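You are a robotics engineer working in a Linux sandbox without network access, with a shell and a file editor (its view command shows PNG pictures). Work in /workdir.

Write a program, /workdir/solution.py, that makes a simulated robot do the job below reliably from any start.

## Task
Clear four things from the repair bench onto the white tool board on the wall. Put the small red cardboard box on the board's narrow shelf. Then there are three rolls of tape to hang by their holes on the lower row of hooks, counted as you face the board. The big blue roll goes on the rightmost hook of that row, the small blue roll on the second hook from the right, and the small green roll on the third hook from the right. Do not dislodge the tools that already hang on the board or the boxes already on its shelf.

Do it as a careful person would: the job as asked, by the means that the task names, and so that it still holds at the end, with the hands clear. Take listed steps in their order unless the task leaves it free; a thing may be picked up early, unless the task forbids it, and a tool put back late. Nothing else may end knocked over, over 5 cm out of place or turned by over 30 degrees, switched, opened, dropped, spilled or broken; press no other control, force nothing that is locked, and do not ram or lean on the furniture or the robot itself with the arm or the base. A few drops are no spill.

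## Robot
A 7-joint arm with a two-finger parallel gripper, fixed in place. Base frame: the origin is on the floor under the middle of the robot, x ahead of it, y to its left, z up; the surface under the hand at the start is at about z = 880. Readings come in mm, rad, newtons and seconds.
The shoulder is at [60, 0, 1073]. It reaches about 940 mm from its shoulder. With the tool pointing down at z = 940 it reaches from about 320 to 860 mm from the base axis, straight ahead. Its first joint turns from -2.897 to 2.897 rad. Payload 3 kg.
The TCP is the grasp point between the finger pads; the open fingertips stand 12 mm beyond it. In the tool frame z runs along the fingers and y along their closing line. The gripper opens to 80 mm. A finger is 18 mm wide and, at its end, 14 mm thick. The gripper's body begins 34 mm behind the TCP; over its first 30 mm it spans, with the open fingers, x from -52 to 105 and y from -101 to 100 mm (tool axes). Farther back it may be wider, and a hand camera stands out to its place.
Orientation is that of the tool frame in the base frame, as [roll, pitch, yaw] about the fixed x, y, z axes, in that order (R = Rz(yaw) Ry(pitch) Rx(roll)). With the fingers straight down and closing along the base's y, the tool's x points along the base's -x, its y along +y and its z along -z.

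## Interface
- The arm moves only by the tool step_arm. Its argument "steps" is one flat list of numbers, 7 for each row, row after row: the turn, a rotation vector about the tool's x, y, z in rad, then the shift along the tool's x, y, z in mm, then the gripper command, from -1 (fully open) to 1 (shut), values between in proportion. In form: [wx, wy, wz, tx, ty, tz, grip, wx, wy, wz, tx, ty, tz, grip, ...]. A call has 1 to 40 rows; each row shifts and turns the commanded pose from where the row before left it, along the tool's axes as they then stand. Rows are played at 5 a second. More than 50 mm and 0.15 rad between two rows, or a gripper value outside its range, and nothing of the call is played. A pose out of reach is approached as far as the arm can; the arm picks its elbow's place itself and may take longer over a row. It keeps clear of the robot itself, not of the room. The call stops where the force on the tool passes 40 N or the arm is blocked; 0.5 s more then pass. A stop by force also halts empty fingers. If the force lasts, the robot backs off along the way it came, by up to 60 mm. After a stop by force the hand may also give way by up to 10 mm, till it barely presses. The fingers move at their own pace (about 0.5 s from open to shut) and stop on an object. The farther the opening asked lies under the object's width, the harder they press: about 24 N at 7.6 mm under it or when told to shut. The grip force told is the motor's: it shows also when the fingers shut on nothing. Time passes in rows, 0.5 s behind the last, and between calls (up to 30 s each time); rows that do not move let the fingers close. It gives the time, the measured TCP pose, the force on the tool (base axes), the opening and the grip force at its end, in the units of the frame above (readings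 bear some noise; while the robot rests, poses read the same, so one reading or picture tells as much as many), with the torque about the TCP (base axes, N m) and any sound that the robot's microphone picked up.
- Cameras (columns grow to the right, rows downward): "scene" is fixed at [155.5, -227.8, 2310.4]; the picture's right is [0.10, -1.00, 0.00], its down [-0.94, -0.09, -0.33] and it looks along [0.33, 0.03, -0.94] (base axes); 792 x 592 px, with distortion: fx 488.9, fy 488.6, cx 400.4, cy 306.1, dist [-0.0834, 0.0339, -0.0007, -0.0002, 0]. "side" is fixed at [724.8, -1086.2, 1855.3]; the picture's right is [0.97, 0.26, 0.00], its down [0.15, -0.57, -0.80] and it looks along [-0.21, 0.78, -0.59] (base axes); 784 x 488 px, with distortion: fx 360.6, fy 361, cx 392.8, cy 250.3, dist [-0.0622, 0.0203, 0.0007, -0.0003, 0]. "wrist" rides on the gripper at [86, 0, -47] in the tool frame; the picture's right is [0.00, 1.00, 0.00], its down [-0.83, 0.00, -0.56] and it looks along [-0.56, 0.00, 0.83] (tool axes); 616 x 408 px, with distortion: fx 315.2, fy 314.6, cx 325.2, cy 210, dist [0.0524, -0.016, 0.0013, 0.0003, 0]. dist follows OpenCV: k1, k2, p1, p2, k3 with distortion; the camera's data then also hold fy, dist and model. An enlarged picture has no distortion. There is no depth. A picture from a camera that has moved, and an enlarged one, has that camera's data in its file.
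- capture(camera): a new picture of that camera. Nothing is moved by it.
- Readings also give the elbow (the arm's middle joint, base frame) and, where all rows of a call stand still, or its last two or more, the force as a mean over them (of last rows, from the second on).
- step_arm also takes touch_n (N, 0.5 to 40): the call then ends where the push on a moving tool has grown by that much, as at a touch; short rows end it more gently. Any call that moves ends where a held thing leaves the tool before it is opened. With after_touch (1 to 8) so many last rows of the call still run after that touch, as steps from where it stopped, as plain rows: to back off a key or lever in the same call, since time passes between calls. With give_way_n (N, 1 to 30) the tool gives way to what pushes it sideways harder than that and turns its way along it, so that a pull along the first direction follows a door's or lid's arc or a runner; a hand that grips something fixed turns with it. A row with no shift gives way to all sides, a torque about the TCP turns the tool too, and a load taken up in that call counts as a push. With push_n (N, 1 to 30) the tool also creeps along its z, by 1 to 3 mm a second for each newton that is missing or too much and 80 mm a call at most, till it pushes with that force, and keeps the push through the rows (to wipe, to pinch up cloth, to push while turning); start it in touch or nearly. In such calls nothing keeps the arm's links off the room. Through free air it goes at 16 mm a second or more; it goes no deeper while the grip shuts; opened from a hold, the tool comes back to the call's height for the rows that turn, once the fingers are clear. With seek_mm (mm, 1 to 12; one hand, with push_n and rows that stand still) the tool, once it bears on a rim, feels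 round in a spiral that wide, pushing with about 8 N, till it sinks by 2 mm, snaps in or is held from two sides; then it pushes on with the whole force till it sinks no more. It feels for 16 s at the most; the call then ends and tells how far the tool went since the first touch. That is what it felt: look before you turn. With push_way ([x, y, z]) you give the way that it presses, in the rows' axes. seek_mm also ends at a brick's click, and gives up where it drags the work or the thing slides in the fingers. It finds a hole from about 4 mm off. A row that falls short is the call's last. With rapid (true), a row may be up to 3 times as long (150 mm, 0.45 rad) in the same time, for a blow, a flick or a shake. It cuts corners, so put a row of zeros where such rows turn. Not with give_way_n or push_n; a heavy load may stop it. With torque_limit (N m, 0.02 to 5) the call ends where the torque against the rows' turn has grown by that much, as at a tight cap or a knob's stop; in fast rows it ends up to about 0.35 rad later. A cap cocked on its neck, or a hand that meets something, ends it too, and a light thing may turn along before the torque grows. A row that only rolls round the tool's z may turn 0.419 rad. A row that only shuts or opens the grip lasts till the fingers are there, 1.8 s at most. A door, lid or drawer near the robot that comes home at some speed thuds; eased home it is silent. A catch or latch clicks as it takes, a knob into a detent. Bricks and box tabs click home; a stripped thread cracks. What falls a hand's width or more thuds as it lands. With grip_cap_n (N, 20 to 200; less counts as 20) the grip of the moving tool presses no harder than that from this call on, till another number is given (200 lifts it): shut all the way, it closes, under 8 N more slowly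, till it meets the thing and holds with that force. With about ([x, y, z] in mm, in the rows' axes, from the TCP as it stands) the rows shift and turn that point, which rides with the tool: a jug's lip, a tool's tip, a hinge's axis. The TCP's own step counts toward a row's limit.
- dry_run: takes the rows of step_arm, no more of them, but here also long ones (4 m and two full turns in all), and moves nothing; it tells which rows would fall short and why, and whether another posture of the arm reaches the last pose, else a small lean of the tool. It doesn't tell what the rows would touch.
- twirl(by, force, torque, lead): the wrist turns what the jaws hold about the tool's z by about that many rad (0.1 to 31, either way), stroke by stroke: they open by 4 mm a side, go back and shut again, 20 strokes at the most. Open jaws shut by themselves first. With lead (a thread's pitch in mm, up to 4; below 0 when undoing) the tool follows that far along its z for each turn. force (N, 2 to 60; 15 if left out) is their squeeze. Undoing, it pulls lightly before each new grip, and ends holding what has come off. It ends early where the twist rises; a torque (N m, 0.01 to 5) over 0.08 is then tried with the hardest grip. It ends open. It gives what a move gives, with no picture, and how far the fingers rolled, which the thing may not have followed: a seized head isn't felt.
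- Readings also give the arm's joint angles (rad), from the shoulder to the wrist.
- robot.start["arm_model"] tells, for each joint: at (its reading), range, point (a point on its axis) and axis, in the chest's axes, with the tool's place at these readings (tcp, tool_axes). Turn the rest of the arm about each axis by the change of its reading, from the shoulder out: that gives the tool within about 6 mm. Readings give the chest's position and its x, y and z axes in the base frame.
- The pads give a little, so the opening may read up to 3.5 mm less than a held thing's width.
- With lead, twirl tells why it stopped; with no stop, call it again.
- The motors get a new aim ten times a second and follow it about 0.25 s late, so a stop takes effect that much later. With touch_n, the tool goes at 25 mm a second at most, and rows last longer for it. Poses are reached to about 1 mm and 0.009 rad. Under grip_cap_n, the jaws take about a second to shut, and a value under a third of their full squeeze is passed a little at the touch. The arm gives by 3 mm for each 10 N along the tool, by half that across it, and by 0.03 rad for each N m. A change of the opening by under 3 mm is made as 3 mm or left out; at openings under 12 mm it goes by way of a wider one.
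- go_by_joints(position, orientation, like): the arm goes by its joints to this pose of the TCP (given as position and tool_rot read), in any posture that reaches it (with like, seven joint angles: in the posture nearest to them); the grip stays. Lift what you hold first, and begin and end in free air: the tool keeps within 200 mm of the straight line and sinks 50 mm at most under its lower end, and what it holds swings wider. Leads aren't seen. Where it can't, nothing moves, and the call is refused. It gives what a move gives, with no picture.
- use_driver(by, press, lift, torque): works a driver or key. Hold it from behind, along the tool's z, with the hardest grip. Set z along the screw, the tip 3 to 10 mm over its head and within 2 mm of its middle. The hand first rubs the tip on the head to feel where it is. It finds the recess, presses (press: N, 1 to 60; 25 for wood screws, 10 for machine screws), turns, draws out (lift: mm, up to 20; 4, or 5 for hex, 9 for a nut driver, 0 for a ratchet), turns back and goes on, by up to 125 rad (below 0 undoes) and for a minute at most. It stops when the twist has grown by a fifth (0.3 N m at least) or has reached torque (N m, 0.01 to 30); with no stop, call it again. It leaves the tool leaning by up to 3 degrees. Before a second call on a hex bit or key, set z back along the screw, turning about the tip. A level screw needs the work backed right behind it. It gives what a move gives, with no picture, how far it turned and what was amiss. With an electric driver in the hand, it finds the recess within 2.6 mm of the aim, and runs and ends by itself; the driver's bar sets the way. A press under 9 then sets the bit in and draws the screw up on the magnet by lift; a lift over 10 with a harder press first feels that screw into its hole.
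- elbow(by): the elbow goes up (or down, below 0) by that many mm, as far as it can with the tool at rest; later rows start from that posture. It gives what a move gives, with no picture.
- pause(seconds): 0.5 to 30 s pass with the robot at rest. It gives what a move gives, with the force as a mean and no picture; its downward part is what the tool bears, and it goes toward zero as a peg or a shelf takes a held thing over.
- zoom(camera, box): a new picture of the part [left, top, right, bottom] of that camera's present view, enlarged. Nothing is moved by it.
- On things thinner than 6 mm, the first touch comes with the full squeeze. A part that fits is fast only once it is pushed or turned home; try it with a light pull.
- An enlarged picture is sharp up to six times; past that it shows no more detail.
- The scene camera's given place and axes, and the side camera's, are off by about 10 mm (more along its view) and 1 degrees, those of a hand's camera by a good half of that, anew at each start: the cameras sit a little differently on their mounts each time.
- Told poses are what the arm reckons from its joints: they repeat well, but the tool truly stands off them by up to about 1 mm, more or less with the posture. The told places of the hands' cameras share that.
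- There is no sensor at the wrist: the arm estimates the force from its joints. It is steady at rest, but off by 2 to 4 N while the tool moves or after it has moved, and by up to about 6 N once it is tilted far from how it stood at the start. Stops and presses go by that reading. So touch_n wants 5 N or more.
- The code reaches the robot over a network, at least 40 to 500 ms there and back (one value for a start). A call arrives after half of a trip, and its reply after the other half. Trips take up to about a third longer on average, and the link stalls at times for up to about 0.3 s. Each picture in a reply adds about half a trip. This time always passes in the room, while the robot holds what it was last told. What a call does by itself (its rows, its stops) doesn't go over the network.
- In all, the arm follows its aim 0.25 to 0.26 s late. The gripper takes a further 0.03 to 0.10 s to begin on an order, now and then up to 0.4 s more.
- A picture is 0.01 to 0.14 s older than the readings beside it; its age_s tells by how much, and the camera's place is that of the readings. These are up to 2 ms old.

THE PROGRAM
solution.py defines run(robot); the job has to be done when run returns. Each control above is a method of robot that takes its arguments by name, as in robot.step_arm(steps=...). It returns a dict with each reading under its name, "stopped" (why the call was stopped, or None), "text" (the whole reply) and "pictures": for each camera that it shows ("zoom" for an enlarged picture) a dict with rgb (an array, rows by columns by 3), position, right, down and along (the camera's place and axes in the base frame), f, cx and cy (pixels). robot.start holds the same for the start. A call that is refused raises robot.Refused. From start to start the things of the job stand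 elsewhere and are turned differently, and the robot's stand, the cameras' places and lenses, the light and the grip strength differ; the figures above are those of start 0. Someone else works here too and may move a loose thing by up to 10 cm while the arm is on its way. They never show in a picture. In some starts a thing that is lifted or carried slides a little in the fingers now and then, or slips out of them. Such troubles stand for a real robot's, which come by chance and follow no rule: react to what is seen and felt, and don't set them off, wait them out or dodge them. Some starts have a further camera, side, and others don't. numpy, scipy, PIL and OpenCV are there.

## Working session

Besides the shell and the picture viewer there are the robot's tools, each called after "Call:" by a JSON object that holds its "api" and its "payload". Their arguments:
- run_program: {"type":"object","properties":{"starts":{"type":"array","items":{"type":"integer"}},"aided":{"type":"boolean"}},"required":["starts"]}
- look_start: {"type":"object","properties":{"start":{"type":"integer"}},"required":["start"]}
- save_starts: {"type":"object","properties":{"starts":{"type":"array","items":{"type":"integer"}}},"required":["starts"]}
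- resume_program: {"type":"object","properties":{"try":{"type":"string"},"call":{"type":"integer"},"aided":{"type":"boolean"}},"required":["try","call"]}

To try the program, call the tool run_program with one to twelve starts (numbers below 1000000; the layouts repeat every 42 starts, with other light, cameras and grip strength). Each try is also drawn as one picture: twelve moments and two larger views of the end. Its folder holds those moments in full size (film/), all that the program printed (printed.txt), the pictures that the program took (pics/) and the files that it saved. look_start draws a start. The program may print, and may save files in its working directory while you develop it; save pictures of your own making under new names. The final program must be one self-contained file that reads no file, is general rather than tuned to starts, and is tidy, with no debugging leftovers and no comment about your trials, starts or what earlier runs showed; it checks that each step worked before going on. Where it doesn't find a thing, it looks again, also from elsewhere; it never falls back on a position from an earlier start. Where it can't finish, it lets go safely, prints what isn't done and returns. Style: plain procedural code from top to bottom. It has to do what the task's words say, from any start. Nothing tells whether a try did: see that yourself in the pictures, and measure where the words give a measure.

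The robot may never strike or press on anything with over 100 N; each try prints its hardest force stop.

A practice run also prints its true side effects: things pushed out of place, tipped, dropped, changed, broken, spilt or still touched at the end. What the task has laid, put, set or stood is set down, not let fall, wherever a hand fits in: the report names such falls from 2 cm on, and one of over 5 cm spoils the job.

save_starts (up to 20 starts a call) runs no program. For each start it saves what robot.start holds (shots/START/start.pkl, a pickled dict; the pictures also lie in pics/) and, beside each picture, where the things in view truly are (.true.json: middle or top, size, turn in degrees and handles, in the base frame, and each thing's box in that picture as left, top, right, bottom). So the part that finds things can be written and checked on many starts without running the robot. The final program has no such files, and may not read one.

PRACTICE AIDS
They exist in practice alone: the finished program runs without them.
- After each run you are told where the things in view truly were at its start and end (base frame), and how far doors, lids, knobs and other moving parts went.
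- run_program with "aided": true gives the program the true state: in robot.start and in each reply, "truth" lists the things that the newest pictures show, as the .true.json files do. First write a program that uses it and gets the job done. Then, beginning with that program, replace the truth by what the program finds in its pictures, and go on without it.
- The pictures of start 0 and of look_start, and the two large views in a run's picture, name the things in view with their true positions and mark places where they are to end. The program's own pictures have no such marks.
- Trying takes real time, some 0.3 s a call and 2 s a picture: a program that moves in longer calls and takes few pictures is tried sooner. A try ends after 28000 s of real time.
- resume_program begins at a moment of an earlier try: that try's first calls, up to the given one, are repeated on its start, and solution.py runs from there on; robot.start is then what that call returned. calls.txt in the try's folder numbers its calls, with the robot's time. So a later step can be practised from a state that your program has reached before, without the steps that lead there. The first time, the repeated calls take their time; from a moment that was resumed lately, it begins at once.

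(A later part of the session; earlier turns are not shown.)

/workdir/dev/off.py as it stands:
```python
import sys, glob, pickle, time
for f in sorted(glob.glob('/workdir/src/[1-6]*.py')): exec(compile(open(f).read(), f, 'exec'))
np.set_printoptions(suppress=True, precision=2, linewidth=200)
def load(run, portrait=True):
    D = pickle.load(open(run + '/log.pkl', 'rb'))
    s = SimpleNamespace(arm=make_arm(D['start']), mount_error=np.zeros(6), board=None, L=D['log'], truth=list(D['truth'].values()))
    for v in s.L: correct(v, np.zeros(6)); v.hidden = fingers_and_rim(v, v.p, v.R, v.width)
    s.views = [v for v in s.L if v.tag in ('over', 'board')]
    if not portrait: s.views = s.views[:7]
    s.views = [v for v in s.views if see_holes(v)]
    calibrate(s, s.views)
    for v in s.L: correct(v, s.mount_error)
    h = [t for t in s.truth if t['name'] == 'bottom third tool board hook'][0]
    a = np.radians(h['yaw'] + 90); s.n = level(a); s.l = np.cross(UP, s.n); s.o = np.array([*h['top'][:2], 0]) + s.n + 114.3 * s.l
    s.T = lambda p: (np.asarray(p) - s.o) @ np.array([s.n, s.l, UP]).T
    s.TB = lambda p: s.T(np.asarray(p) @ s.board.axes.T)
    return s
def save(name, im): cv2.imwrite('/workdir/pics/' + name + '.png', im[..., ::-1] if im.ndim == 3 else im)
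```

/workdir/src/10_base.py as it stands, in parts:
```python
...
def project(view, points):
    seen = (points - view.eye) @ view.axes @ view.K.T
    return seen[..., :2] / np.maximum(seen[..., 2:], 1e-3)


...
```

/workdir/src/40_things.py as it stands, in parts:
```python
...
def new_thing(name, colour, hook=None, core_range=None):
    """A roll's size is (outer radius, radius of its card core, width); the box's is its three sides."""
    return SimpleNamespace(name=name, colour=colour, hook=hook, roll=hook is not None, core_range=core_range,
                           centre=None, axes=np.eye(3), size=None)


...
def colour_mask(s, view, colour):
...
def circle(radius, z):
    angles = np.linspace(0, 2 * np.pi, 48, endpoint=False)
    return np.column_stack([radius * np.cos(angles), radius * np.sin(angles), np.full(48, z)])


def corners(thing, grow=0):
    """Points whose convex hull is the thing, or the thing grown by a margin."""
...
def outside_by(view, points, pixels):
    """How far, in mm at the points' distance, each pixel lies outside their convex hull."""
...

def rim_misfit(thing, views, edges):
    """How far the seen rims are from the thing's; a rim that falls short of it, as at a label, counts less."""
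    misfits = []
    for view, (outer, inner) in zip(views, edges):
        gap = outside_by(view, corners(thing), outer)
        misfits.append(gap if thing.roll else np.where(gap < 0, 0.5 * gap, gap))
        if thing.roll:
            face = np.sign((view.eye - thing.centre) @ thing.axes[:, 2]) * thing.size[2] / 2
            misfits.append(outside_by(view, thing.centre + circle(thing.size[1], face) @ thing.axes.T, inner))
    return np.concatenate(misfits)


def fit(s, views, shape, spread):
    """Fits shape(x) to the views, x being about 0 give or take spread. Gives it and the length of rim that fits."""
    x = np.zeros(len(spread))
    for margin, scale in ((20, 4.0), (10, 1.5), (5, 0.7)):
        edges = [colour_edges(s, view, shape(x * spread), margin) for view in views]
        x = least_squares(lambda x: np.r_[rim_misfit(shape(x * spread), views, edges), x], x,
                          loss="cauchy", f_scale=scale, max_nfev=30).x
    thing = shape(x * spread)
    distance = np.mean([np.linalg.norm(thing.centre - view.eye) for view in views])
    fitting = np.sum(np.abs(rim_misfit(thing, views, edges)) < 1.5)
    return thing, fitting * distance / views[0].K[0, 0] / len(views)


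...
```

View /workdir/start0/pics/000_side.png

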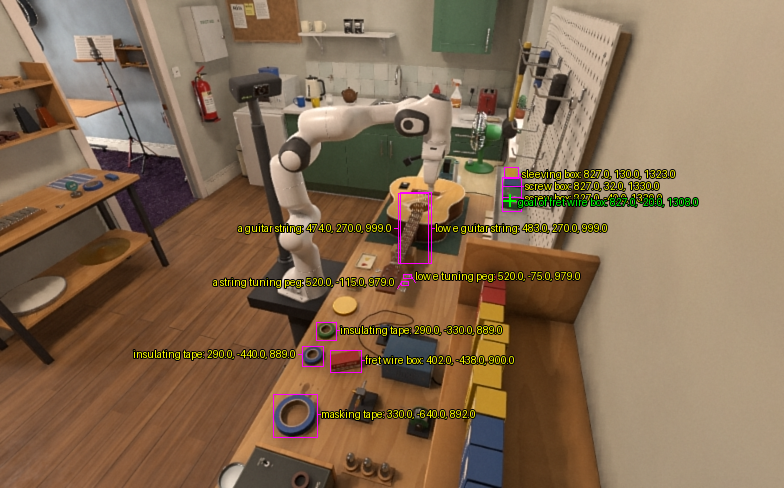

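```bash
cd /workdir; cat dev/far4.py; echo; cat dev/far3.py; echo; cat dev/far2.py; echo; cat dev/far1.py; ls runs/009_start7 runs/008_start7; cat runs/008_start7/printed.txt | head -40
```

```text
def run(robot):
    S=begin(robot) if 'arm_model' in robot.start else None
    try: job(S)
    finally: pickle.dump(S.log,open('log.pkl','wb'))
def job(S):
    S.grip=1.
    n=unit([1,1,0]); l=np.cross(UP,n); o=np.array([537,701,0.])+n+114*l; W=lambda a,b,c:o+a*n+b*l+c*UP
    g=unit([-97,0,219.]); off=np.array([-9,0,12.])+g*(31-7)
    line(S,S.p+UP*200)
    sh=S.arm.pt[0]; T=W(-35,114.3,1520.6); t=unit(-0.37*n+0.93*UP); D=unit(T-sh); a=unit(t-D*(t@D))
    gt=unit(off+[-88,0,207])
    Bt=np.column_stack([gt,[0,1,0],np.cross(gt,[0,1,0])])
    s=1;Bw=np.column_stack([D,s*a,np.cross(D,s*a)]); R=Bw@Bt.T
    C=T-D*(15-3)
    travel(S,W(-400,-300,1300),frame(n,l))
    travel(S,C-D*100+a*30-R@off,R); shot(S,'pre'); print(S.R.T@([t['centre'] for t in S.truth if t['name']=='insulating tape' and t['centre'][2]>900][0]-S.p),off)
    for m in (0,2,3,4,6,10):
        C=T-D*(15-m)+a*30
        print(m,S.robot.dry_run(steps=[float(v) for r in rows_to(S.p,S.R,C-R@off,R,1,10) for v in r])['text'])
    C=T-D*(15-3)+a*25
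    line(S,C-R@off,R,mm=10); print('reach',np.linalg.norm(S.p+S.R@off-sh)+15,np.linalg.norm(T-sh)); shot(S,'over'); zshot(S,'scene',T,45,'scene')
    line(S,C-R@off,R,mm=10); print('reach',np.linalg.norm(S.p+S.R@off-sh)+15,np.linalg.norm(T-sh))
    for k in (12,4,-4,-10):
        C=T-D*(15-3)+a*k
        line(S,C-R@off,R,mm=3); print('reach',np.linalg.norm(S.p+S.R@off-sh)+15,np.linalg.norm(T-sh)); shot(S,f'down{k}')
    zshot(S,'scene',T,45,'scene');zshot(S,'side',T,65,'side')

def run(robot):
    S=begin(robot)
    try: job(S)
    finally: pickle.dump(S.log,open('log.pkl','wb'))
def job(S):
    T=S.robot.start['truth']
    o,n,l=true_frame(T); W=lambda a,b,c:o+a*n+b*l+c*UP
    c=sorted([np.array(t['centre']) for t in T if 'tape' in t['name']],key=lambda c:c@l)[1]
    c=sorted([np.array(t['centre']) for t in T if 'tape' in t['name']],key=lambda c:c@l)[2]
    p=c+UP*7.5; R=frame(-UP,-n)
    travel(S,p+UP*150,R,'above roll'); line(S,p+UP*30,R); line(S,p,R,mm=10,touch_n=10); jaws(S,0,4); line(S,p+UP*60,R)
    spot=W(-606+13,-660,889.5); p=spot+UP*7.5
    line(S,p+UP*60,R); line(S,p-UP*3,R,mm=10,touch_n=5); jaws(S,80); line(S,p+UP*150,R); shot(S,'atedge'); 
    c=[np.array(t['centre']) for t in S.truth if t['name']=='insulating tape']; c=min(c,key=lambda v:np.linalg.norm(v-spot)); print(c,spot)
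    c=spot
    g=unit([-97,0,219.]); off=np.array([-9,0,12.])+g*(31-7)
    R=frame(n,l); p=c-R@off+UP*1
    travel(S,p-n*30+UP*100,R); jaws(S,50); line(S,p-n*30,R,touch_n=10); shot(S,'front'); line(S,p,R,mm=5,touch_n=8); shot(S,'at'); zshot(S,'scene',c,50,'scene')
    jaws(S,24); jaws(S,0,4); shot(S,'held0'); line(S,p+UP*5,R,mm=5); line(S,p+UP*40+n*60,R,mm=10); shot(S,'held'); print(S.R.T@([t['centre'] for t in S.truth if t['name']=='insulating tape' and t['centre'][2]>900][0]-S.p),off)
    line(S,p+UP*200+n*60,R)
    sh=S.arm.pt[0]; T=W(-35,114.3,1520.6); t=unit(-0.37*n+0.93*UP); D=unit(T-sh); a=unit(t-D*(t@D))
    gt=unit(off+[-88,0,207])
    Bt=np.column_stack([gt,[0,1,0],np.cross(gt,[0,1,0])])
    for s in (1,-1):
        Bw=np.column_stack([D,s*a,np.cross(D,s*a)]); R=Bw@Bt.T
        for m in (0,2,4,6):
            C=T-D*(15-m); q,e=ik(S.arm,C-R@off,R); print(s,m,q.round(2),round(e,2))
    s=-1;Bw=np.column_stack([D,s*a,np.cross(D,s*a)]); R=Bw@Bt.T
    C=T-D*(15-3)
    travel(S,C-D*100+a*30-R@off,R); shot(S,'pre'); print(S.R.T@([t['centre'] for t in S.truth if t['name']=='insulating tape' and t['centre'][2]>900][0]-S.p),off)
    for m in (0,2,3,4,6,10):
        C=T-D*(15-m)+a*30
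        print(m,S.robot.dry_run(steps=[float(v) for r in rows_to(S.p,S.R,C-R@off,R,1,10) for v in r])['text'])

def run(robot):
    S=begin(robot)
    try: job(S)
    finally: pickle.dump(S.log,open('log.pkl','wb'))
def job(S):
    n=unit([1,1,0]); l=np.cross(UP,n); o=np.array([537,701,0.])+n+114*l; W=lambda a,b,c:o+a*n+b*l+c*UP
    c=np.array([413.7,-11.3,889.5])
    g=unit([-97,0,219.]); off=np.array([-9,0,12.])+g*(31-7)
    R=frame(n,l); p=c-R@off+UP*1
    travel(S,p-n*30+UP*150,R); jaws(S,50); line(S,p-n*30,R,touch_n=10); shot(S,'front'); line(S,p,R,mm=5,touch_n=8); shot(S,'at'); zshot(S,'scene',c,50,'scene')
    jaws(S,24); jaws(S,0,4); shot(S,'held0'); line(S,p+UP*5,R,mm=5); line(S,p+UP*40+n*60,R,mm=10); shot(S,'held'); print(S.R.T@([t['centre'] for t in S.truth if t['name']=='insulating tape' and t['centre'][2]>900][0]-S.p),off)
    line(S,p+UP*200+n*60,R)
    sh=S.arm.pt[0]; T=W(-35,114.3,1520.6); t=unit(-0.37*n+0.93*UP); D=unit(T-sh); a=unit(t-D*(t@D))
    gt=unit(off+[-88,0,207])
    Bt=np.column_stack([gt,[0,1,0],np.cross(gt,[0,1,0])])
    for s in (1,-1):
        Bw=np.column_stack([D,s*a,np.cross(D,s*a)]); R=Bw@Bt.T
        for m in (0,2,4,6):
            C=T-D*(15-m); q,e=ik(S.arm,C-R@off,R); print(s,m,q.round(2),round(e,2))
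    s=-1;Bw=np.column_stack([D,s*a,np.cross(D,s*a)]); R=Bw@Bt.T
    C=T-D*(15-3)
    travel(S,C-D*100+a*30-R@off,R); shot(S,'pre'); print(S.R.T@([t['centre'] for t in S.truth if t['name']=='insulating tape' and t['centre'][2]>900][0]-S.p),off)
    for m in (0,2,3,4,6,10):
        C=T-D*(15-m)+a*30
        print(m,S.robot.dry_run(steps=[float(v) for r in rows_to(S.p,S.R,C-R@off,R,1,10) for v in r])['text'])

def run(robot):
    S=begin(robot)
    try: job(S)
    finally: pickle.dump(S.log,open('log.pkl','wb'))
def job(S):
    T=S.robot.start['truth']
    o,n,l=true_frame(T); W=lambda a,b,c:o+a*n+b*l+c*UP
    c=sorted([np.array(t['centre']) for t in T if 'tape' in t['name']],key=lambda c:c@l)[1]
    c=sorted([np.array(t['centre']) for t in T if 'tape' in t['name']],key=lambda c:c@l)[2]
    p=c+UP*7.5; R=frame(-UP,-n)
    travel(S,p+UP*150,R,'above roll'); line(S,p+UP*30,R); line(S,p,R,mm=10,touch_n=10); jaws(S,0,4); line(S,p+UP*60,R)
    spot=W(-606+13,-530,889.5); p=spot+UP*7.5
    line(S,p+UP*60,R); line(S,p-UP*3,R,mm=10,touch_n=5); jaws(S,80); line(S,p+UP*150,R); shot(S,'atedge'); 
    c=[np.array(t['centre']) for t in S.truth if t['name']=='insulating tape']; c=min(c,key=lambda v:np.linalg.norm(v-spot)); print(c,spot)
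    c=spot
    g=unit([-97,0,219.]); off=np.array([-9,0,12.])+g*(31-7)
    for yaw in (0,-20,-40,20):
        for s in (1,-1):
            z=turn(UP*np.radians(yaw))@n; R=frame(z,s*np.cross(UP,z)); q,e=ik(S.arm,c-R@off,R); print(yaw,s,q.round(2),round(e,1),(fk(S.arm,q)[2][4]-o)@np.array([n,l,UP]).T)
runs/008_start7:
calls.txt
film
film.png
log.pkl
pics
printed.txt
solution.py

runs/009_start7:
calls.txt
film
film.png
log.pkl
pics
printed.txt
solution.py
line  err [0.  0.5 0.1] [ 0.08 -0.08 -0.  ] q [-0.77 -0.26 -0.01  2.7   1.57  1.57 -0.86] F [1.9, 1.2, 0.8] w 18.2 None t 38.9
travel  ik [ 0.81 -0.72 -0.16  2.9  -0.21 -0.5   1.65] 42.4 got [ 0.26 -0.9   0.45  2.59  2.42  0.33 -0.51] err [-0.8  0.5 -0.2] [-0.09  0.09  0.1 ] w 18.2 None t 41.8
travel  ik [ 1.15  0.17  0.07  1.4   2.26  0.58 -0.96] 0.0 got [ 1.12  0.17  0.09  1.4   2.26  0.58 -0.96] err [-0.   0.2  0.2] [ 0.14 -0.05  0.24] w 18.2 None t 44.6
[-19.16853297  -0.70159506  35.6564876 ] [-18.71942451   0.          33.94385534]
0 every row is in reach
2 every row is in reach
3 every row is in reach
4 every row is in reach
6 would fall short: row 11 (row 11: the arm is stretched; short by 5.0 mm and 0.0 rad; no clear posture reaches the last pose from here)
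10 would fall short: row 11 (row 11: the arm is stretched; short by 10.0 mm and 0.0 rad; no clear posture reaches the last pose from here)
line  err [ 0.6 -0.9  0.1] [-0.02 -0.16 -0.22] q [ 1.    0.93  1.1   0.44  0.57  0.24 -0.14] F [-0.3, 1.5, -1.4] w 18.2 None t 51.2
reach 996.7866307047933 994.0144115852778
line  err [ 0.6 -0.2 -0.8] [-0.34  0.36 -0.21] q [ 0.99  0.94  1.14  0.44  0.51  0.23 -0.1 ] F [0.0, 1.3, -3.1] w 18.2 None t 52.8
reach 996.9295134624916 994.0144115852778
line  err [-0.7 -0.   0.8] [0.36 0.12 0.31] q [ 0.98  0.98  1.25  0.44  0.43  0.23 -0.13] F [1.4, 0.2, -1.3] w 18.2 None t 54.6
reach 997.2313058650974 994.0144115852778
line  err [ 0.2  0.3 -0.1] [-0.13 -0.04 -0.14] q [ 0.91  1.03  1.45  0.53  0.17  0.18 -0.06] F [0.4, 2.6, -1.7] w 18.2 None t 56.2
reach 997.2878447160913 994.0144115852778
line  err [0.3 0.5 0. ] [-0.24 -0.04 -0.29] q [ 0.92  1.05  1.46  0.52  0.17  0.18 -0.08] F [-0.1, 0.6, -0.8] w 18.2 None t 57.9
reach 997.525276828924 994.0144115852778
line  err [ 0.1 -0.3  0.6] [ 0.36 -0.16  0.08] q [ 0.9   1.06  1.5   0.55  0.19  0.18 -0.13] F [2.0, 1.6, -3.1] w 18.2 None t 59.3
reach 997.1023186418026 994.0144115852778
```

```bash
cd /workdir; ls runs/008_start7/pics runs/009_start7/pics runs/003_start0/pics runs/004_start0/pics; cat runs/009_start7/printed.txt; cat runs/004_start0/printed.txt | cut -c1-220
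```

```text
runs/003_start0/pics:
000_scene.json
000_scene.png
000_side.json
000_side.png
000_wrist.json
000_wrist.png
002_wrist.json
002_wrist.png
004_wrist.json
004_wrist.png
006_zoom.json
006_zoom.png
007_zoom.json
007_zoom.png
009_wrist.json
009_wrist.png
010_zoom.json
010_zoom.png
011_zoom.json
011_zoom.png
012_zoom.json
012_zoom.png
015_wrist.json
015_wrist.png
016_zoom.json
016_zoom.png
017_zoom.json
017_zoom.png
019_wrist.json
019_wrist.png
020_zoom.json
020_zoom.png
021_zoom.json
021_zoom.png
024_wrist.json
024_wrist.png
025_zoom.json
025_zoom.png
026_zoom.json
026_zoom.png
028_wrist.json
028_wrist.png

runs/004_start0/pics:
000_scene.json
000_scene.png
000_side.json
000_side.png
000_wrist.json
000_wrist.png
005_wrist.json
005_wrist.png
008_wrist.json
008_wrist.png
011_wrist.json
011_wrist.png
013_wrist.json
013_wrist.png
016_wrist.json
016_wrist.png
017_side.json
017_side.png
018_zoom.json
018_zoom.png
020_side.json
020_side.png
021_zoom.json
021_zoom.png
023_wrist.json
023_wrist.png
026_wrist.json
026_wrist.png
030_wrist.json
030_wrist.png
031_side.json
031_side.png
032_zoom.json
032_zoom.png
036_wrist.json
036_wrist.png
041_wrist.json
041_wrist.png
045_wrist.json
045_wrist.png
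047_wrist.json
047_wrist.png
050_wrist.json
050_wrist.png
052_wrist.json
052_wrist.png
054_wrist.json
054_wrist.png
057_wrist.json
057_wrist.png
058_side.json
058_side.png
059_zoom.json
059_zoom.png
064_wrist.json
064_wrist.png
069_wrist.json
069_wrist.png
073_wrist.json
073_wrist.png
075_wrist.json
075_wrist.png
078_wrist.json
078_wrist.png
080_wrist.json
080_wrist.png
083_wrist.json
083_wrist.png
085_wrist.json
085_wrist.png
086_side.json
086_side.png
087_zoom.json
087_zoom.png
092_wrist.json
092_wrist.png
097_wrist.json
097_wrist.png
101_wrist.json
101_wrist.png
103_wrist.json
103_wrist.png
106_wrist.json
106_wrist.png
108_wrist.json
108_wrist.png
110_wrist.json
110_wrist.png
113_wrist.json
113_wrist.png
114_side.json
114_side.png
115_zoom.json
115_zoom.png
120_wrist.json
120_wrist.png

runs/008_start7/pics:
033_wrist.json
033_wrist.png
042_wrist.json
042_wrist.png
043_scene.json
043_scene.png
044_zoom.json
044_zoom.png
047_wrist.json
047_wrist.png
049_wrist.json
049_wrist.png
052_wrist.json
052_wrist.png
054_wrist.json
054_wrist.png
055_scene.json
055_scene.png
056_zoom.json
056_zoom.png
057_side.json
057_side.png
058_zoom.json
058_zoom.png

runs/009_start7/pics:
057_side.json
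057_side.png
058_zoom.json
058_zoom.png
061_side.json
061_side.png
062_zoom.json
062_zoom.png
064_side.json
064_side.png
065_zoom.json
065_zoom.png
067_side.json
067_side.png
068_zoom.json
068_zoom.png
071_side.json
071_side.png
072_zoom.json
072_zoom.png
074_side.json
074_side.png
075_zoom.json
075_zoom.png
076_wrist.json
076_wrist.png
079_side.json
079_side.png
080_zoom.json
080_zoom.png
line  err [ 0.5 -0.8  1.3] [ 0.38 -0.18 -0.16] q [ 0.9   1.06  1.5   0.54  0.2   0.18 -0.14] F [0.7, 0.6, -0.3] w 18.2 None t 59.8
[(array([ -42. ,  115.1, 1505. ]), 29, -174.0)]
jaws 26 26.2 0.1 [1.3, 0.3, -2.0] ['mean force']
[(array([  18.8,  115.1, 1485. ]), 87, 140.0)]
jaws 36 36.2 0.1 [1.3, 0.3, -2.0] ['mean force']
[(array([  18.8,  115.1, 1485. ]), 87, 140.0)]
jaws 50 50.2 0.0 [1.3, 0.3, -2.0] ['mean force']
[(array([  18.8,  115.1, 1485. ]), 87, 140.0)]
jaws 80 80.0 0.0 [1.3, 0.3, -2.0] ['mean force']
[(array([  18.8,  115.1, 1485. ]), 87, 140.0)]
line  err [ 0.6 -0.3  0. ] [0. 0. 0.] q [ 0.34  1.16  1.9   1.35  0.45 -0.14 -0.49] F [0.5, 1.9, -1.3] w 80.0 None t 68.9
[(array([  18.8,  115.1, 1485. ]), 87, 140.0)]
[(array([  18.8,  115.1, 1485. ]), 87, 140.0)]
['stopped', 'text', 'time_s', 'position', 'tool_rot', 'wrist_force', 'wrist_torque', 'width', 'grip_force', 'joint angles', 'elbow', 'chest position', 'chest axes', 'truth', 'pictures', 'arm_model']
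travel above box ik [-0.91  0.03 -0.    2.04 -0.    1.08 -1.4 ] 0.0 got [-0.82  0.03 -0.09  2.04  0.    1.08 -1.4 ] err [0.5 0.  0.2] [-0.07  0.09 -0.12] w 79.9 None t 2.8
jaws 62 62.0 0.1 [-0.9, 0.6, -1.7] ['mean force', "joints allow a turn about the tool's z of"]
line  err [ 0.  -0.3 -0.1] [-0.07  0.09 -0.23] q [-0.82  0.18 -0.09  2.17  0.02  0.79 -1.41] F [-0.5, 1.9, -0.6] w 62.0 None t 6.0
line  err [0.2 0.7 0.2] [ 0.11 -0.4   0.28] q [-0.9   0.23 -0.01  2.19  0.01  0.72 -1.41] F [-1.0, 1.2, -0.5] w 62.0 None t 8.2
jaws 0 38.9 23.7 [-1.4, 1.5, -0.4] ['mean force', "joints allow a turn about the tool's z of"]
line  err [ 0.4 -0.1  0. ] [ 0.03  0.14 -0.12] q [-0.88  0.03 -0.03  2.04  0.    1.08 -1.39] F [0.7, 0.9, -0.4] w 38.9 None t 11.9
travel pre shelf ik [-0.39 -0.11 -0.    1.66  0.3   0.95 -2.06] 0.0 got [-0.42 -0.11  0.03  1.66  0.31  0.95 -2.06] err [-0.2 -0.8 -0.5] [-0.   -0.08 -0.01] w 38.9 None t 14.6
line  err [ 0.8  0.8 -0.2] [-0.   -0.03 -0.01] q [-0.35  0.4   0.05  0.99  0.2   1.09 -1.91] F [-1.6, 1.5, -1.1] w 38.9 None t 17.9
line  err [-0.5  0.   4.6] [-0.   -0.08 -0.01] q [-0.36  0.35  0.06  1.13  0.21  1.   -1.93] F [-0.1, 1.9, 1.4] w 38.9 stopped in row 7: the force on the tool changed by as much as was asked; the commanded pose now lies 
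time_s: 20.4
position: [789.5, -205.0, 1353.9]
tool_rot: [-2.442, 0.0, -1.571]
wrist_force: [-0.1, 1.9, 1.4]
wrist_torque: [-0.09, 0.01, -0.2]
width: 38.9
grip_force: 23.8
joint angles: [-0.356, 0.351, 0.058, 1.126, 0.211, 1.0, -1.932]
elbow: [236.0, -59.9, 1341.0]
joints allow a turn about the tool's z of: [4.014, -1.745]
chest position: [-0.1, 0.2, 1072.9]
chest axes: [[1.0, 0.0, 0.0], [0.0, 1.0, 0.0], [0.0, 0.0, 1.0]]
stopped in row 7: the force on the tool changed by as much as was asked; the commanded pose now lies on the row's line, as far along as the tool got
jaws 50 50.0 0.2 [-0.1, 2.1, 1.3] ['mean force', "joints allow a turn about the tool's z of"]
line  err [-0.1  0.   0.1] [-0.   -0.03 -0.01] q [-0.35  0.39  0.06  1.05  0.2   1.03 -1.92] F [-0.3, 1.0, 1.8] w 49.8 None t 23.7
jaws 60 59.9 0.1 [-0.1, 1.1, 1.7] ['mean force', "joints allow a turn about the tool's z of"]
jaws 70 69.9 0.0 [-0.1, 1.1, 1.7] ['mean force', "joints allow a turn about the tool's z of"]
jaws 80 79.9 0.0 [-0.2, 1.1, 1.7] ['mean force', "joints allow a turn about the tool's z of"]
line  err [0.3 0.5 0.2] [-0.   -0.08 -0.01] q [-0.36  0.36  0.06  1.06  0.21  1.06 -1.92] F [-0.1, 1.3, -0.1] w 79.9 None t 30.0
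line  err [ 0.4 -0.2  0.5] [ 0.    0.09 -0.01] q [-0.42 -0.13  0.02  1.69  0.31  0.95 -2.07] F [-0.6, 0.8, 1.2] w 79.9 None t 31.8
travel above roll ik [-1.14  0.33 -0.    1.68 -0.    1.13 -1.14] 0.0 got [-1.12  0.34 -0.03  1.67  0.01  1.14 -1.15] err [-0.9 -0.4 -0.3] [ 0.32 -0.   -0.03] w 79.9 None t 34.0
jaws 45 44.9 0.1 [1.2, 2.0, -0.1] ['mean force', "joints allow a turn about the tool's z of"]
line  err [ 0.   0.4 -0.4] [ 0.09 -0.11 -0.32] q [-1.11  0.47 -0.04  1.8   0.03  0.88 -1.16] F [-0.9, -0.1, -0.4] w 44.9 None t 37.0
line  err [-0.4  0.4  0.3] [0.09 0.4  0.21] q [-1.1   0.52 -0.04  1.81  0.02  0.83 -1.16] F [-1.2, 2.6, -0.3] w 44.9 None t 39.2
jaws 0 18.8 24.2 [-0.6, 2.9, -0.4] ['mean force', "joints allow a turn about the tool's z of"]
off [ -0.27767776 -47.0971551    6.72613385]
line  err [-0.2  0.   0.4] [ 0.21 -0.23  0.21] q [-1.1   0.33 -0.06  1.68  0.02  1.13 -1.16] F [-0.9, 0.6, -2.6] w 18.8 None t 42.8
travel pre hook ik [-0.63  0.08  0.06  1.38  1.4   0.58 -0.85] 0.0 got [-0.71  0.08  0.15  1.38  1.39  0.57 -0.85] err [ 0.3  0.1 -0.1] [-0.22  0.21 -0.06] w 18.8 None t 45.8
line  err [0.  0.3 0.2] [ 0.07 -0.28  0.1 ] q [-0.54  0.36  0.05  1.03  1.24  0.52 -0.69] F [-3.3, 3.9, -0.3] w 18.8 None t 47.5
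line  err [-4.5  5.6 -2.2] [-0.39  0.43  0.23] q [-0.51  0.75  0.11  0.45  0.85  0.58 -0.33] F [-7.4, 8.5, 0.5] w 18.8 stopped in row 9: the force on the tool changed by as much as was asked; the commanded pose now lies 
time_s: 50.8
position: [805.8, -341.5, 1519.1]
tool_rot: [1.586, 1.054, 1.588]
wrist_force: [-7.4, 8.5, 0.5]
wrist_torque: [0.12, 0.0, -0.6]
width: 18.8
grip_force: 23.8
joint angles: [-0.508, 0.752, 0.113, 0.454, 0.846, 0.583, -0.328]
elbow: [306.1, -126.1, 1248.0]
out of reach, approached as far as the arm can: row 8 (row 8: the arm is stretched; short by 9.0 mm and 0.0 rad)
joints allow a turn about the tool's z of: [2.443, -3.316]
chest position: [-0.1, 0.3, 1072.9]
chest axes: [[1.0, -0.0001, -0.0001], [0.0001, 1.0, -0.0001], [0.0001, 0.0001, 1.0]]
stopped in row 9: the force on the tool changed by as much as was asked; the commanded pose now lies on the row's line, as far along as the tool got
line lower err [-2.4  0.5  6.1] [-0.28  0.15  0.33] q [-0.49  0.61  0.06  0.73  1.1   0.51 -0.56] F [-4.1, 4.1, 0.5] w 18.8 stopped in row 8: the force on the tool changed by as much as was asked; the commanded pose now 
time_s: 53.1
position: [807.9, -346.6, 1492.6]
tool_rot: [1.576, 1.052, 1.581]
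wrist_force: [-4.1, 4.1, 0.5]
wrist_torque: [0.15, 0.1, -0.51]
width: 18.8
grip_force: 23.2
joint angles: [-0.494, 0.613, 0.063, 0.731, 1.098, 0.508, -0.562]
elbow: [281.8, -112.9, 1284.0]
joints allow a turn about the tool's z of: [2.618, -3.142]
chest position: [-0.1, 0.2, 1072.9]
chest axes: [[1.0, 0.0, 0.0], [0.0, 1.0, 0.0], [0.0, 0.0, 1.0]]
stopped in row 8: the force on the tool changed by as much as was asked; the commanded pose now lies on the row's line, as far along as the tool got
touch z 1469.471674034824
jaws 34 33.7 0.1 [-3.1, 4.5, 1.6] ['mean force', "joints allow a turn about the tool's z of"]
line  err [ 0.1  0.5 -0.5] [ 0.18 -0.05 -0.01] q [-0.58  0.35  0.14  1.11  1.29  0.47 -0.78] F [-1.6, 3.6, 1.8] w 33.7 None t 57.9
line  err [-0.6  0.1  0.4] [ 0.18 -0.05 -0.13] q [-0.7   0.02  0.11  1.51  1.51  0.58 -0.97] F [-2.4, 4.8, 2.3] w 33.7 None t 59.5
[{'name': 'insulating tape', 'centre': [290.0, -330.0, 889.0], 'size': [62.0, 62.0, 19.0], 'yaw': 90.0, 'tilt': 0, 'foot_top_z': [880.0, 899.0]}, {'name': 'insulating tape', 'centre': [290.0, -440.0, 889.0], 'size': [62.
travel above roll ik [-1.09 -0.12 -0.    2.28  0.    0.99 -1.09] 0.0 got [-1.05 -0.13 -0.04  2.28 -0.    0.98 -1.09] err [-0.3 -0.3 -0.1] [-0.09 -0.06  0.09] w 33.7 None t 62.5
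jaws 80 79.9 0.0 [0.0, 1.2, -0.2] ['mean force', "joints allow a turn about the tool's z of"]
line  err [0.1 0.6 0. ] [-0.09 -0.    0.09] q [-1.03  0.07 -0.05  2.4   0.01  0.67 -1.1 ] F [-0.5, 1.4, -0.8] w 79.9 None t 65.9
line  err [ 0.2 -0.1  0.2] [-0.02  0.   -0.38] q [-1.03  0.14 -0.06  2.41  0.01  0.6  -1.09] F [-0.3, 3.2, -1.6] w 79.9 None t 68.1
jaws 0 61.5 24.5 [-0.3, 3.1, -1.5] ['mean force', "joints allow a turn about the tool's z of"]
off [0.10065709 0.10247513 7.6999589 ]
line  err [ 0.8 -0.4 -0.2] [ 0.32 -0.11  0.21] q [-1.01 -0.12 -0.08  2.27 -0.01  0.99 -1.09] F [0.1, 1.0, -2.1] w 61.5 None t 71.7
solution.py:92: UserWarning: Gimbal lock detected. Setting third angle to zero since it is not possible to uniquely determine all angles.
  try: job(S)
travel pre hook ik [-0.07 -0.18 -0.04  1.73  1.34  0.12 -1.35] 0.0 got [-0.06 -0.18 -0.05  1.73  1.33  0.12 -1.34] err [-0.  -0.2  0.6] [ 0.   -0.01 -0.  ] w 61.5 None t 74.7
line  err [ 0.6  0.4 -0.3] [ 0.01 -0.01  0.11] q [-0.06  0.07 -0.05  1.46  1.22  0.12 -1.22] F [-2.6, 3.8, 1.3] w 61.5 None t 76.5
line  err [ 0.3 -0.5 -0.7] [ 0.01 -0.01  0.06] q [-0.04  0.3  -0.09  1.2   1.04  0.15 -1.01] F [-3.1, 3.4, -0.2] w 61.5 None t 79.9
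line lower err [-0.5 -0.1  5.2] [-0.01  0.04  0.06] q [-0.08  0.28 -0.02  1.25  1.18  0.11 -1.17] F [-2.3, 4.4, 1.6] w 61.5 stopped in row 7: the force on the tool changed by as much as was asked; the commanded pose now 
time_s: 82.0
position: [810.8, -134.2, 1486.8]
tool_rot: [-2.923, 1.57, -2.922]
wrist_force: [-2.3, 4.4, 1.6]
wrist_torque: [0.21, 0.11, -0.51]
width: 61.5
grip_force: 23.8
joint angles: [-0.08, 0.279, -0.024, 1.25, 1.176, 0.112, -1.168]
elbow: [226.0, -15.2, 1354.0]
joints allow a turn about the tool's z of: [3.316, -4.189]
chest position: [-0.1, 0.2, 1072.9]
chest axes: [[1.0, 0.0, 0.0], [0.0, 1.0, 0.0], [0.0, 0.0, 1.0]]
stopped in row 7: the force on the tool changed by as much as was asked; the commanded pose now lies on the row's line, as far along as the tool got
touch z 1486.6933394772257
jaws 80 79.9 0.1 [-2.3, 4.4, 1.8] ['mean force', "joints allow a turn about the tool's z of"]
line  err [-0.1  0.4  0.2] [-0.    0.01  0.06] q [-0.12  0.1   0.02  1.45  1.36  0.1  -1.36] F [-3.3, 3.7, 2.6] w 79.9 None t 86.7
line  err [-0.1 -1.  -0.3] [-0.    0.01  0.  ] q [-0.13 -0.22  0.01  1.78  1.53  0.12 -1.52] F [-2.6, 3.7, 1.7] w 79.9 None t 88.3
[{'name': 'insulating tape', 'centre': [290.0, -330.0, 889.0], 'size': [62.0, 62.0, 19.0], 'yaw': 90.0, 'tilt': 0, 'foot_top_z': [880.0, 899.0]}, {'name': 'insulating tape', 'centre': [818.0, -134.0, 1486.0], 'size': [62
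travel above roll ik [-0.96 -0.41 -0.    2.57  0.    0.99 -0.96] 0.0 got [-0.92 -0.42 -0.04  2.57 -0.02  0.99 -0.95] err [ 0.   0.3 -0.5] [-0.09 -0.11  0.03] w 79.9 None t 91.5
jaws 80 79.9 0.1 [1.1, 1.6, -0.1] ['mean force', "joints allow a turn about the tool's z of"]
line  err [-0.9 -0.2  0.4] [0.03 0.   0.09] q [-0.9  -0.18 -0.07  2.7  -0.02  0.62 -0.95] F [0.4, 2.1, -0.8] w 79.9 None t 94.4
line  err [-0.3 -0.4 -0.7] [0.03 0.   0.09] q [-0.89 -0.09 -0.08  2.72 -0.02  0.52 -0.95] F [0.5, 2.2, -0.6] w 79.9 None t 96.5
jaws 0 61.5 23.7 [0.4, 2.2, -0.6] ['mean force', "joints allow a turn about the tool's z of"]
off [-0.30063668  0.39555085  6.7002356 ]
line  err [0.6 0.5 0. ] [-0.02  0.   -0.49] q [-0.92 -0.42 -0.04  2.57 -0.02  0.99 -0.94] F [-0.4, 1.6, -1.8] w 61.5 None t 100.4
travel pre hook ik [-0.09 -0.2   0.09  1.76 -1.23  0.01  1.25] 0.0 got [-0.11 -0.2   0.11  1.77 -1.22  0.01  1.24] err [ 0.1 -0.2  0.1] [-0.19  0.1  -0.06] w 61.5 None t 104.6
line  err [ 0.2 -0.2 -0.5] [ 0.15 -0.05  0.29] q [-0.09  0.06  0.13  1.5  -1.14  0.03  1.14] F [-3.2, 2.5, -0.7] w 61.5 None t 106.1
line  err [-0.1 -0.2  0.7] [ 0.22  0.03 -0.17] q [-0.09  0.28  0.18  1.23 -0.99  0.1   0.94] F [-2.7, 3.8, 1.1] w 61.5 None t 109.5
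line lower err [-2.   0.8  5.6] [-0.2  -0.08 -0.29] q [-0.04  0.26  0.08  1.28 -1.15  0.05  1.12] F [-3.5, 2.9, 1.9] w 61.5 stopped in row 7: the force on the tool changed by as much as was asked; the commanded pose now 
time_s: 111.8
position: [810.3, 94.4, 1486.8]
tool_rot: [-1.204, 1.567, -1.209]
wrist_force: [-3.5, 2.9, 1.9]
wrist_torque: [0.11, 0.18, -0.38]
width: 61.5
grip_force: 23.8
joint angles: [-0.038, 0.262, 0.084, 1.285, -1.148, 0.052, 1.121]
elbow: [222.0, 1.0, 1357.0]
joints allow a turn about the tool's z of: [2.793, -4.712]
chest position: [-0.1, 0.2, 1072.9]
chest axes: [[1.0, 0.0, 0.0], [0.0, 1.0, 0.0], [0.0, 0.0, 1.0]]
stopped in row 7: the force on the tool changed by as much as was asked; the commanded pose now lies on the row's line, as far along as the tool got
touch z 1487.1083548737888
jaws 80 79.9 0.0 [-1.9, 2.6, 2.1] ['mean force', "joints allow a turn about the tool's z of"]
line  err [ 0.8 -0.2 -0.4] [ 0.2   0.27 -0.23] q [-0.    0.09  0.03  1.48 -1.3   0.03  1.3 ] F [-2.0, 4.2, 2.1] w 79.9 None t 116.5
line  err [-0.3 -0.7  0.8] [-0.22  0.02  0.4 ] q [-0.01 -0.22  0.02  1.79 -1.51  0.    1.51] F [-2.2, 2.7, 1.2] w 79.9 None t 118.1
[{'name': 'insulating tape', 'centre': [816.0, 94.0, 1487.0], 'size': [62.0, 62.0, 19.0], 'yaw': 90.0, 'tilt': 87, 'foot_top_z': [1455.0, 1518.0]}, {'name': 'insulating tape', 'centre': [818.0, -134.0, 1486.0], 'size': [
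```

View /workdir/runs/009_start7/film.png

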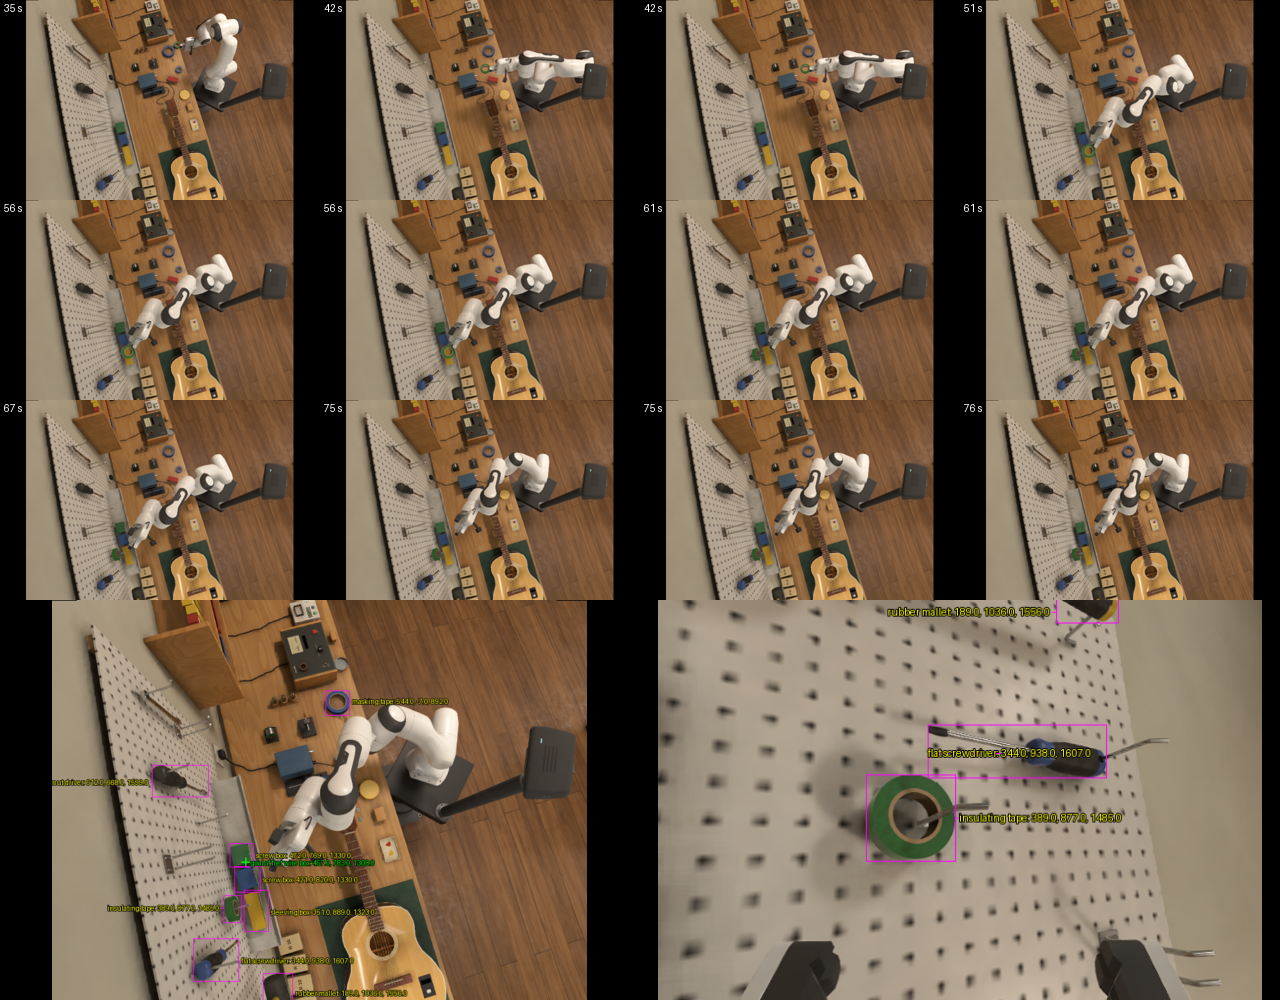

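```bash
cd /workdir; cat > dev/t9.py <<'E'
exec(open('/workdir/dev/off.py').read())
ims=[]
for run in sys.argv[1:]:
    s = load(run); s.bench=880
    th=new_thing('box','red'); s.edge=100
    for tag in {v.tag for v in s.L if v.tag.startswith('close fret')}:
        V=[v for v in s.L if v.tag==tag]; c=np.array([*map(float,tag.split()[-2:]),900]); row=[]
        for v in V:
            u,w=project(v,c).astype(int); im=v.rgb.copy(); m=colour_mask(s,v,'red')
            crop=cv2.resize(im[w-50:w+50,u-50:u+50],None,fx=3,fy=3,interpolation=cv2.INTER_CUBIC)
            mm=cv2.resize(m[w-50:w+50,u-50:u+50].astype(np.uint8),None,fx=3,fy=3,interpolation=cv2.INTER_NEAREST)
            cv2.drawContours(crop,cv2.findContours(mm,cv2.RETR_LIST,cv2.CHAIN_APPROX_NONE)[0],-1,(0,255,0),1)
            row.append(crop)
        ims.append(np.hstack(row[:4]))
save('t3',np.vstack(ims))
E
python dev/t9.py runs/012_start{0,7,57,60}
```

```text
(no output)
```

View /workdir/pics/t3.png

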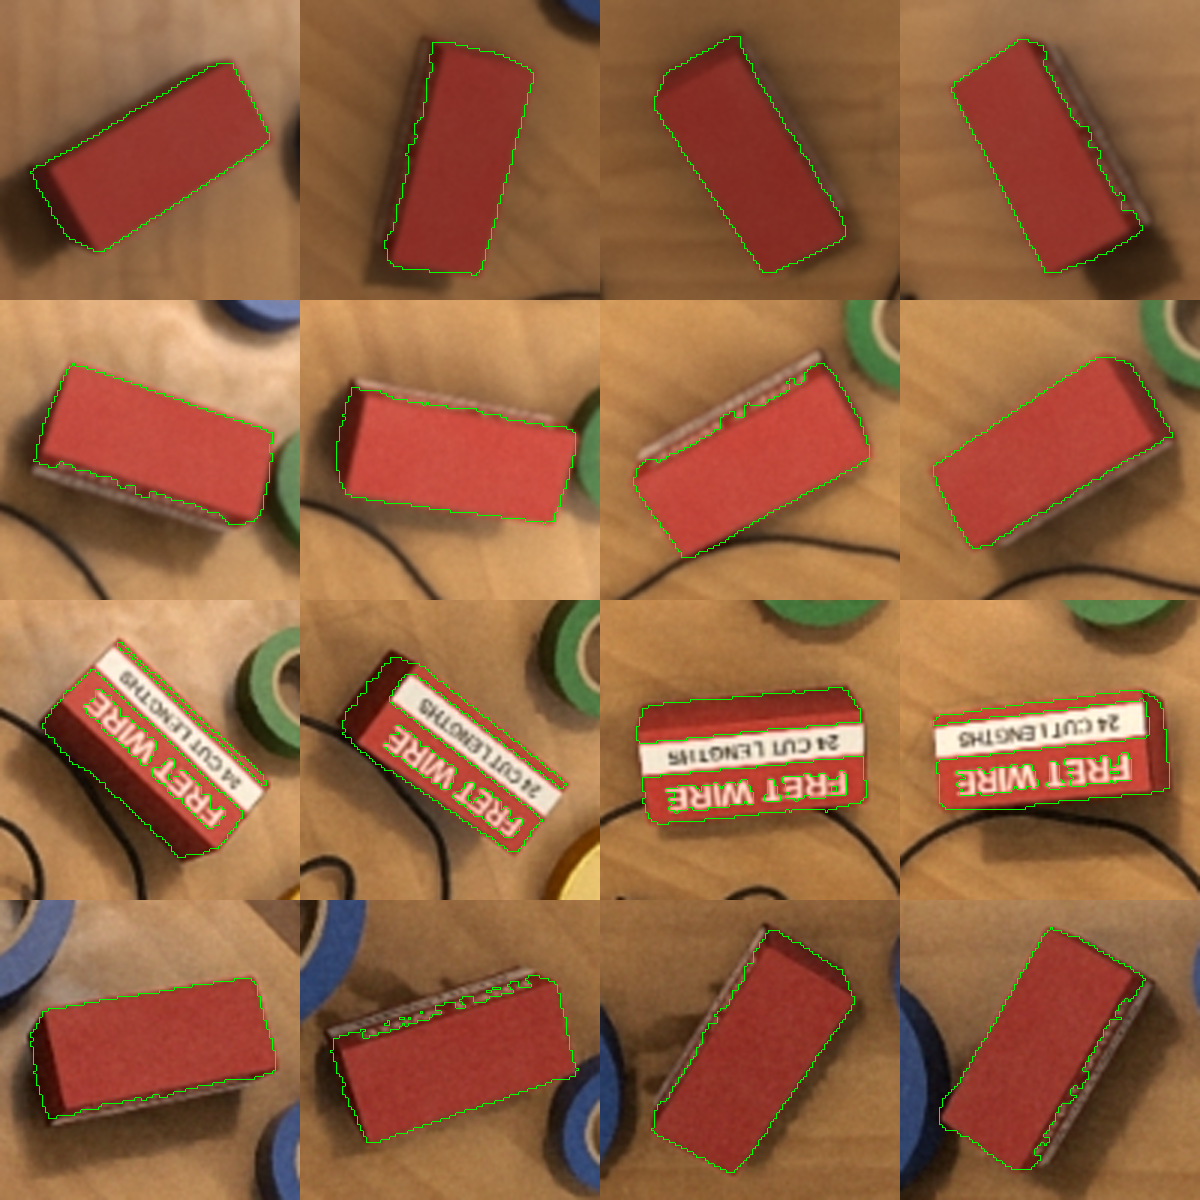

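```bash
cd /workdir; python - <<'E'
p='src/40_things.py'; t=open(p).read()
a=t.index('def rim_misfit'); b=t.index('def fit(')
t=t[:a]+'''def rim_misfit(thing, views, edges):
    """How far the seen rims are from the thing's. A box's sides may bear labels, so its red may end at its top."""
    misfits = []
    for view, (outer, inner) in zip(views, edges):
        gap = outside_by(view, corners(thing), outer)
        if thing.roll:
            face = np.sign((view.eye - thing.centre) @ thing.axes[:, 2]) * thing.size[2] / 2
            misfits += [gap, outside_by(view, thing.centre + circle(thing.size[1], face) @ thing.axes.T, inner)]
        else:
            misfits.append(np.maximum(gap, 0) + np.minimum(outside_by(view, corners(thing)[::2], outer), 0))
    return np.concatenate(misfits)


'''+t[b:]
open(p,'w').write(t)
E
python dev/t8.py runs/012_start{0,7,57,60} | grep box
```

```text
  box [0, 1, 1] 4 [3. 6.] err [  1.5  -0.2 899.4] [91.2 40.6 37.7] 28.4 233 0.4
  box [1, 0, 0] 4 [4. 7.] err [ -0.2   0.4 900.4] [90.5 40.2 38.8] 16.2 235 0.4
  box [1, 0, 0] 4 [2. 2.] err [  0.8   0.4 899.3] [90.2 42.2 37.7] 168.1 230 0.4
  box [0, 1, 0] 4 [2. 7.] err [ -0.2  -1.  899. ] [90.6 41.7 39. ] 147.0 228 0.4
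```

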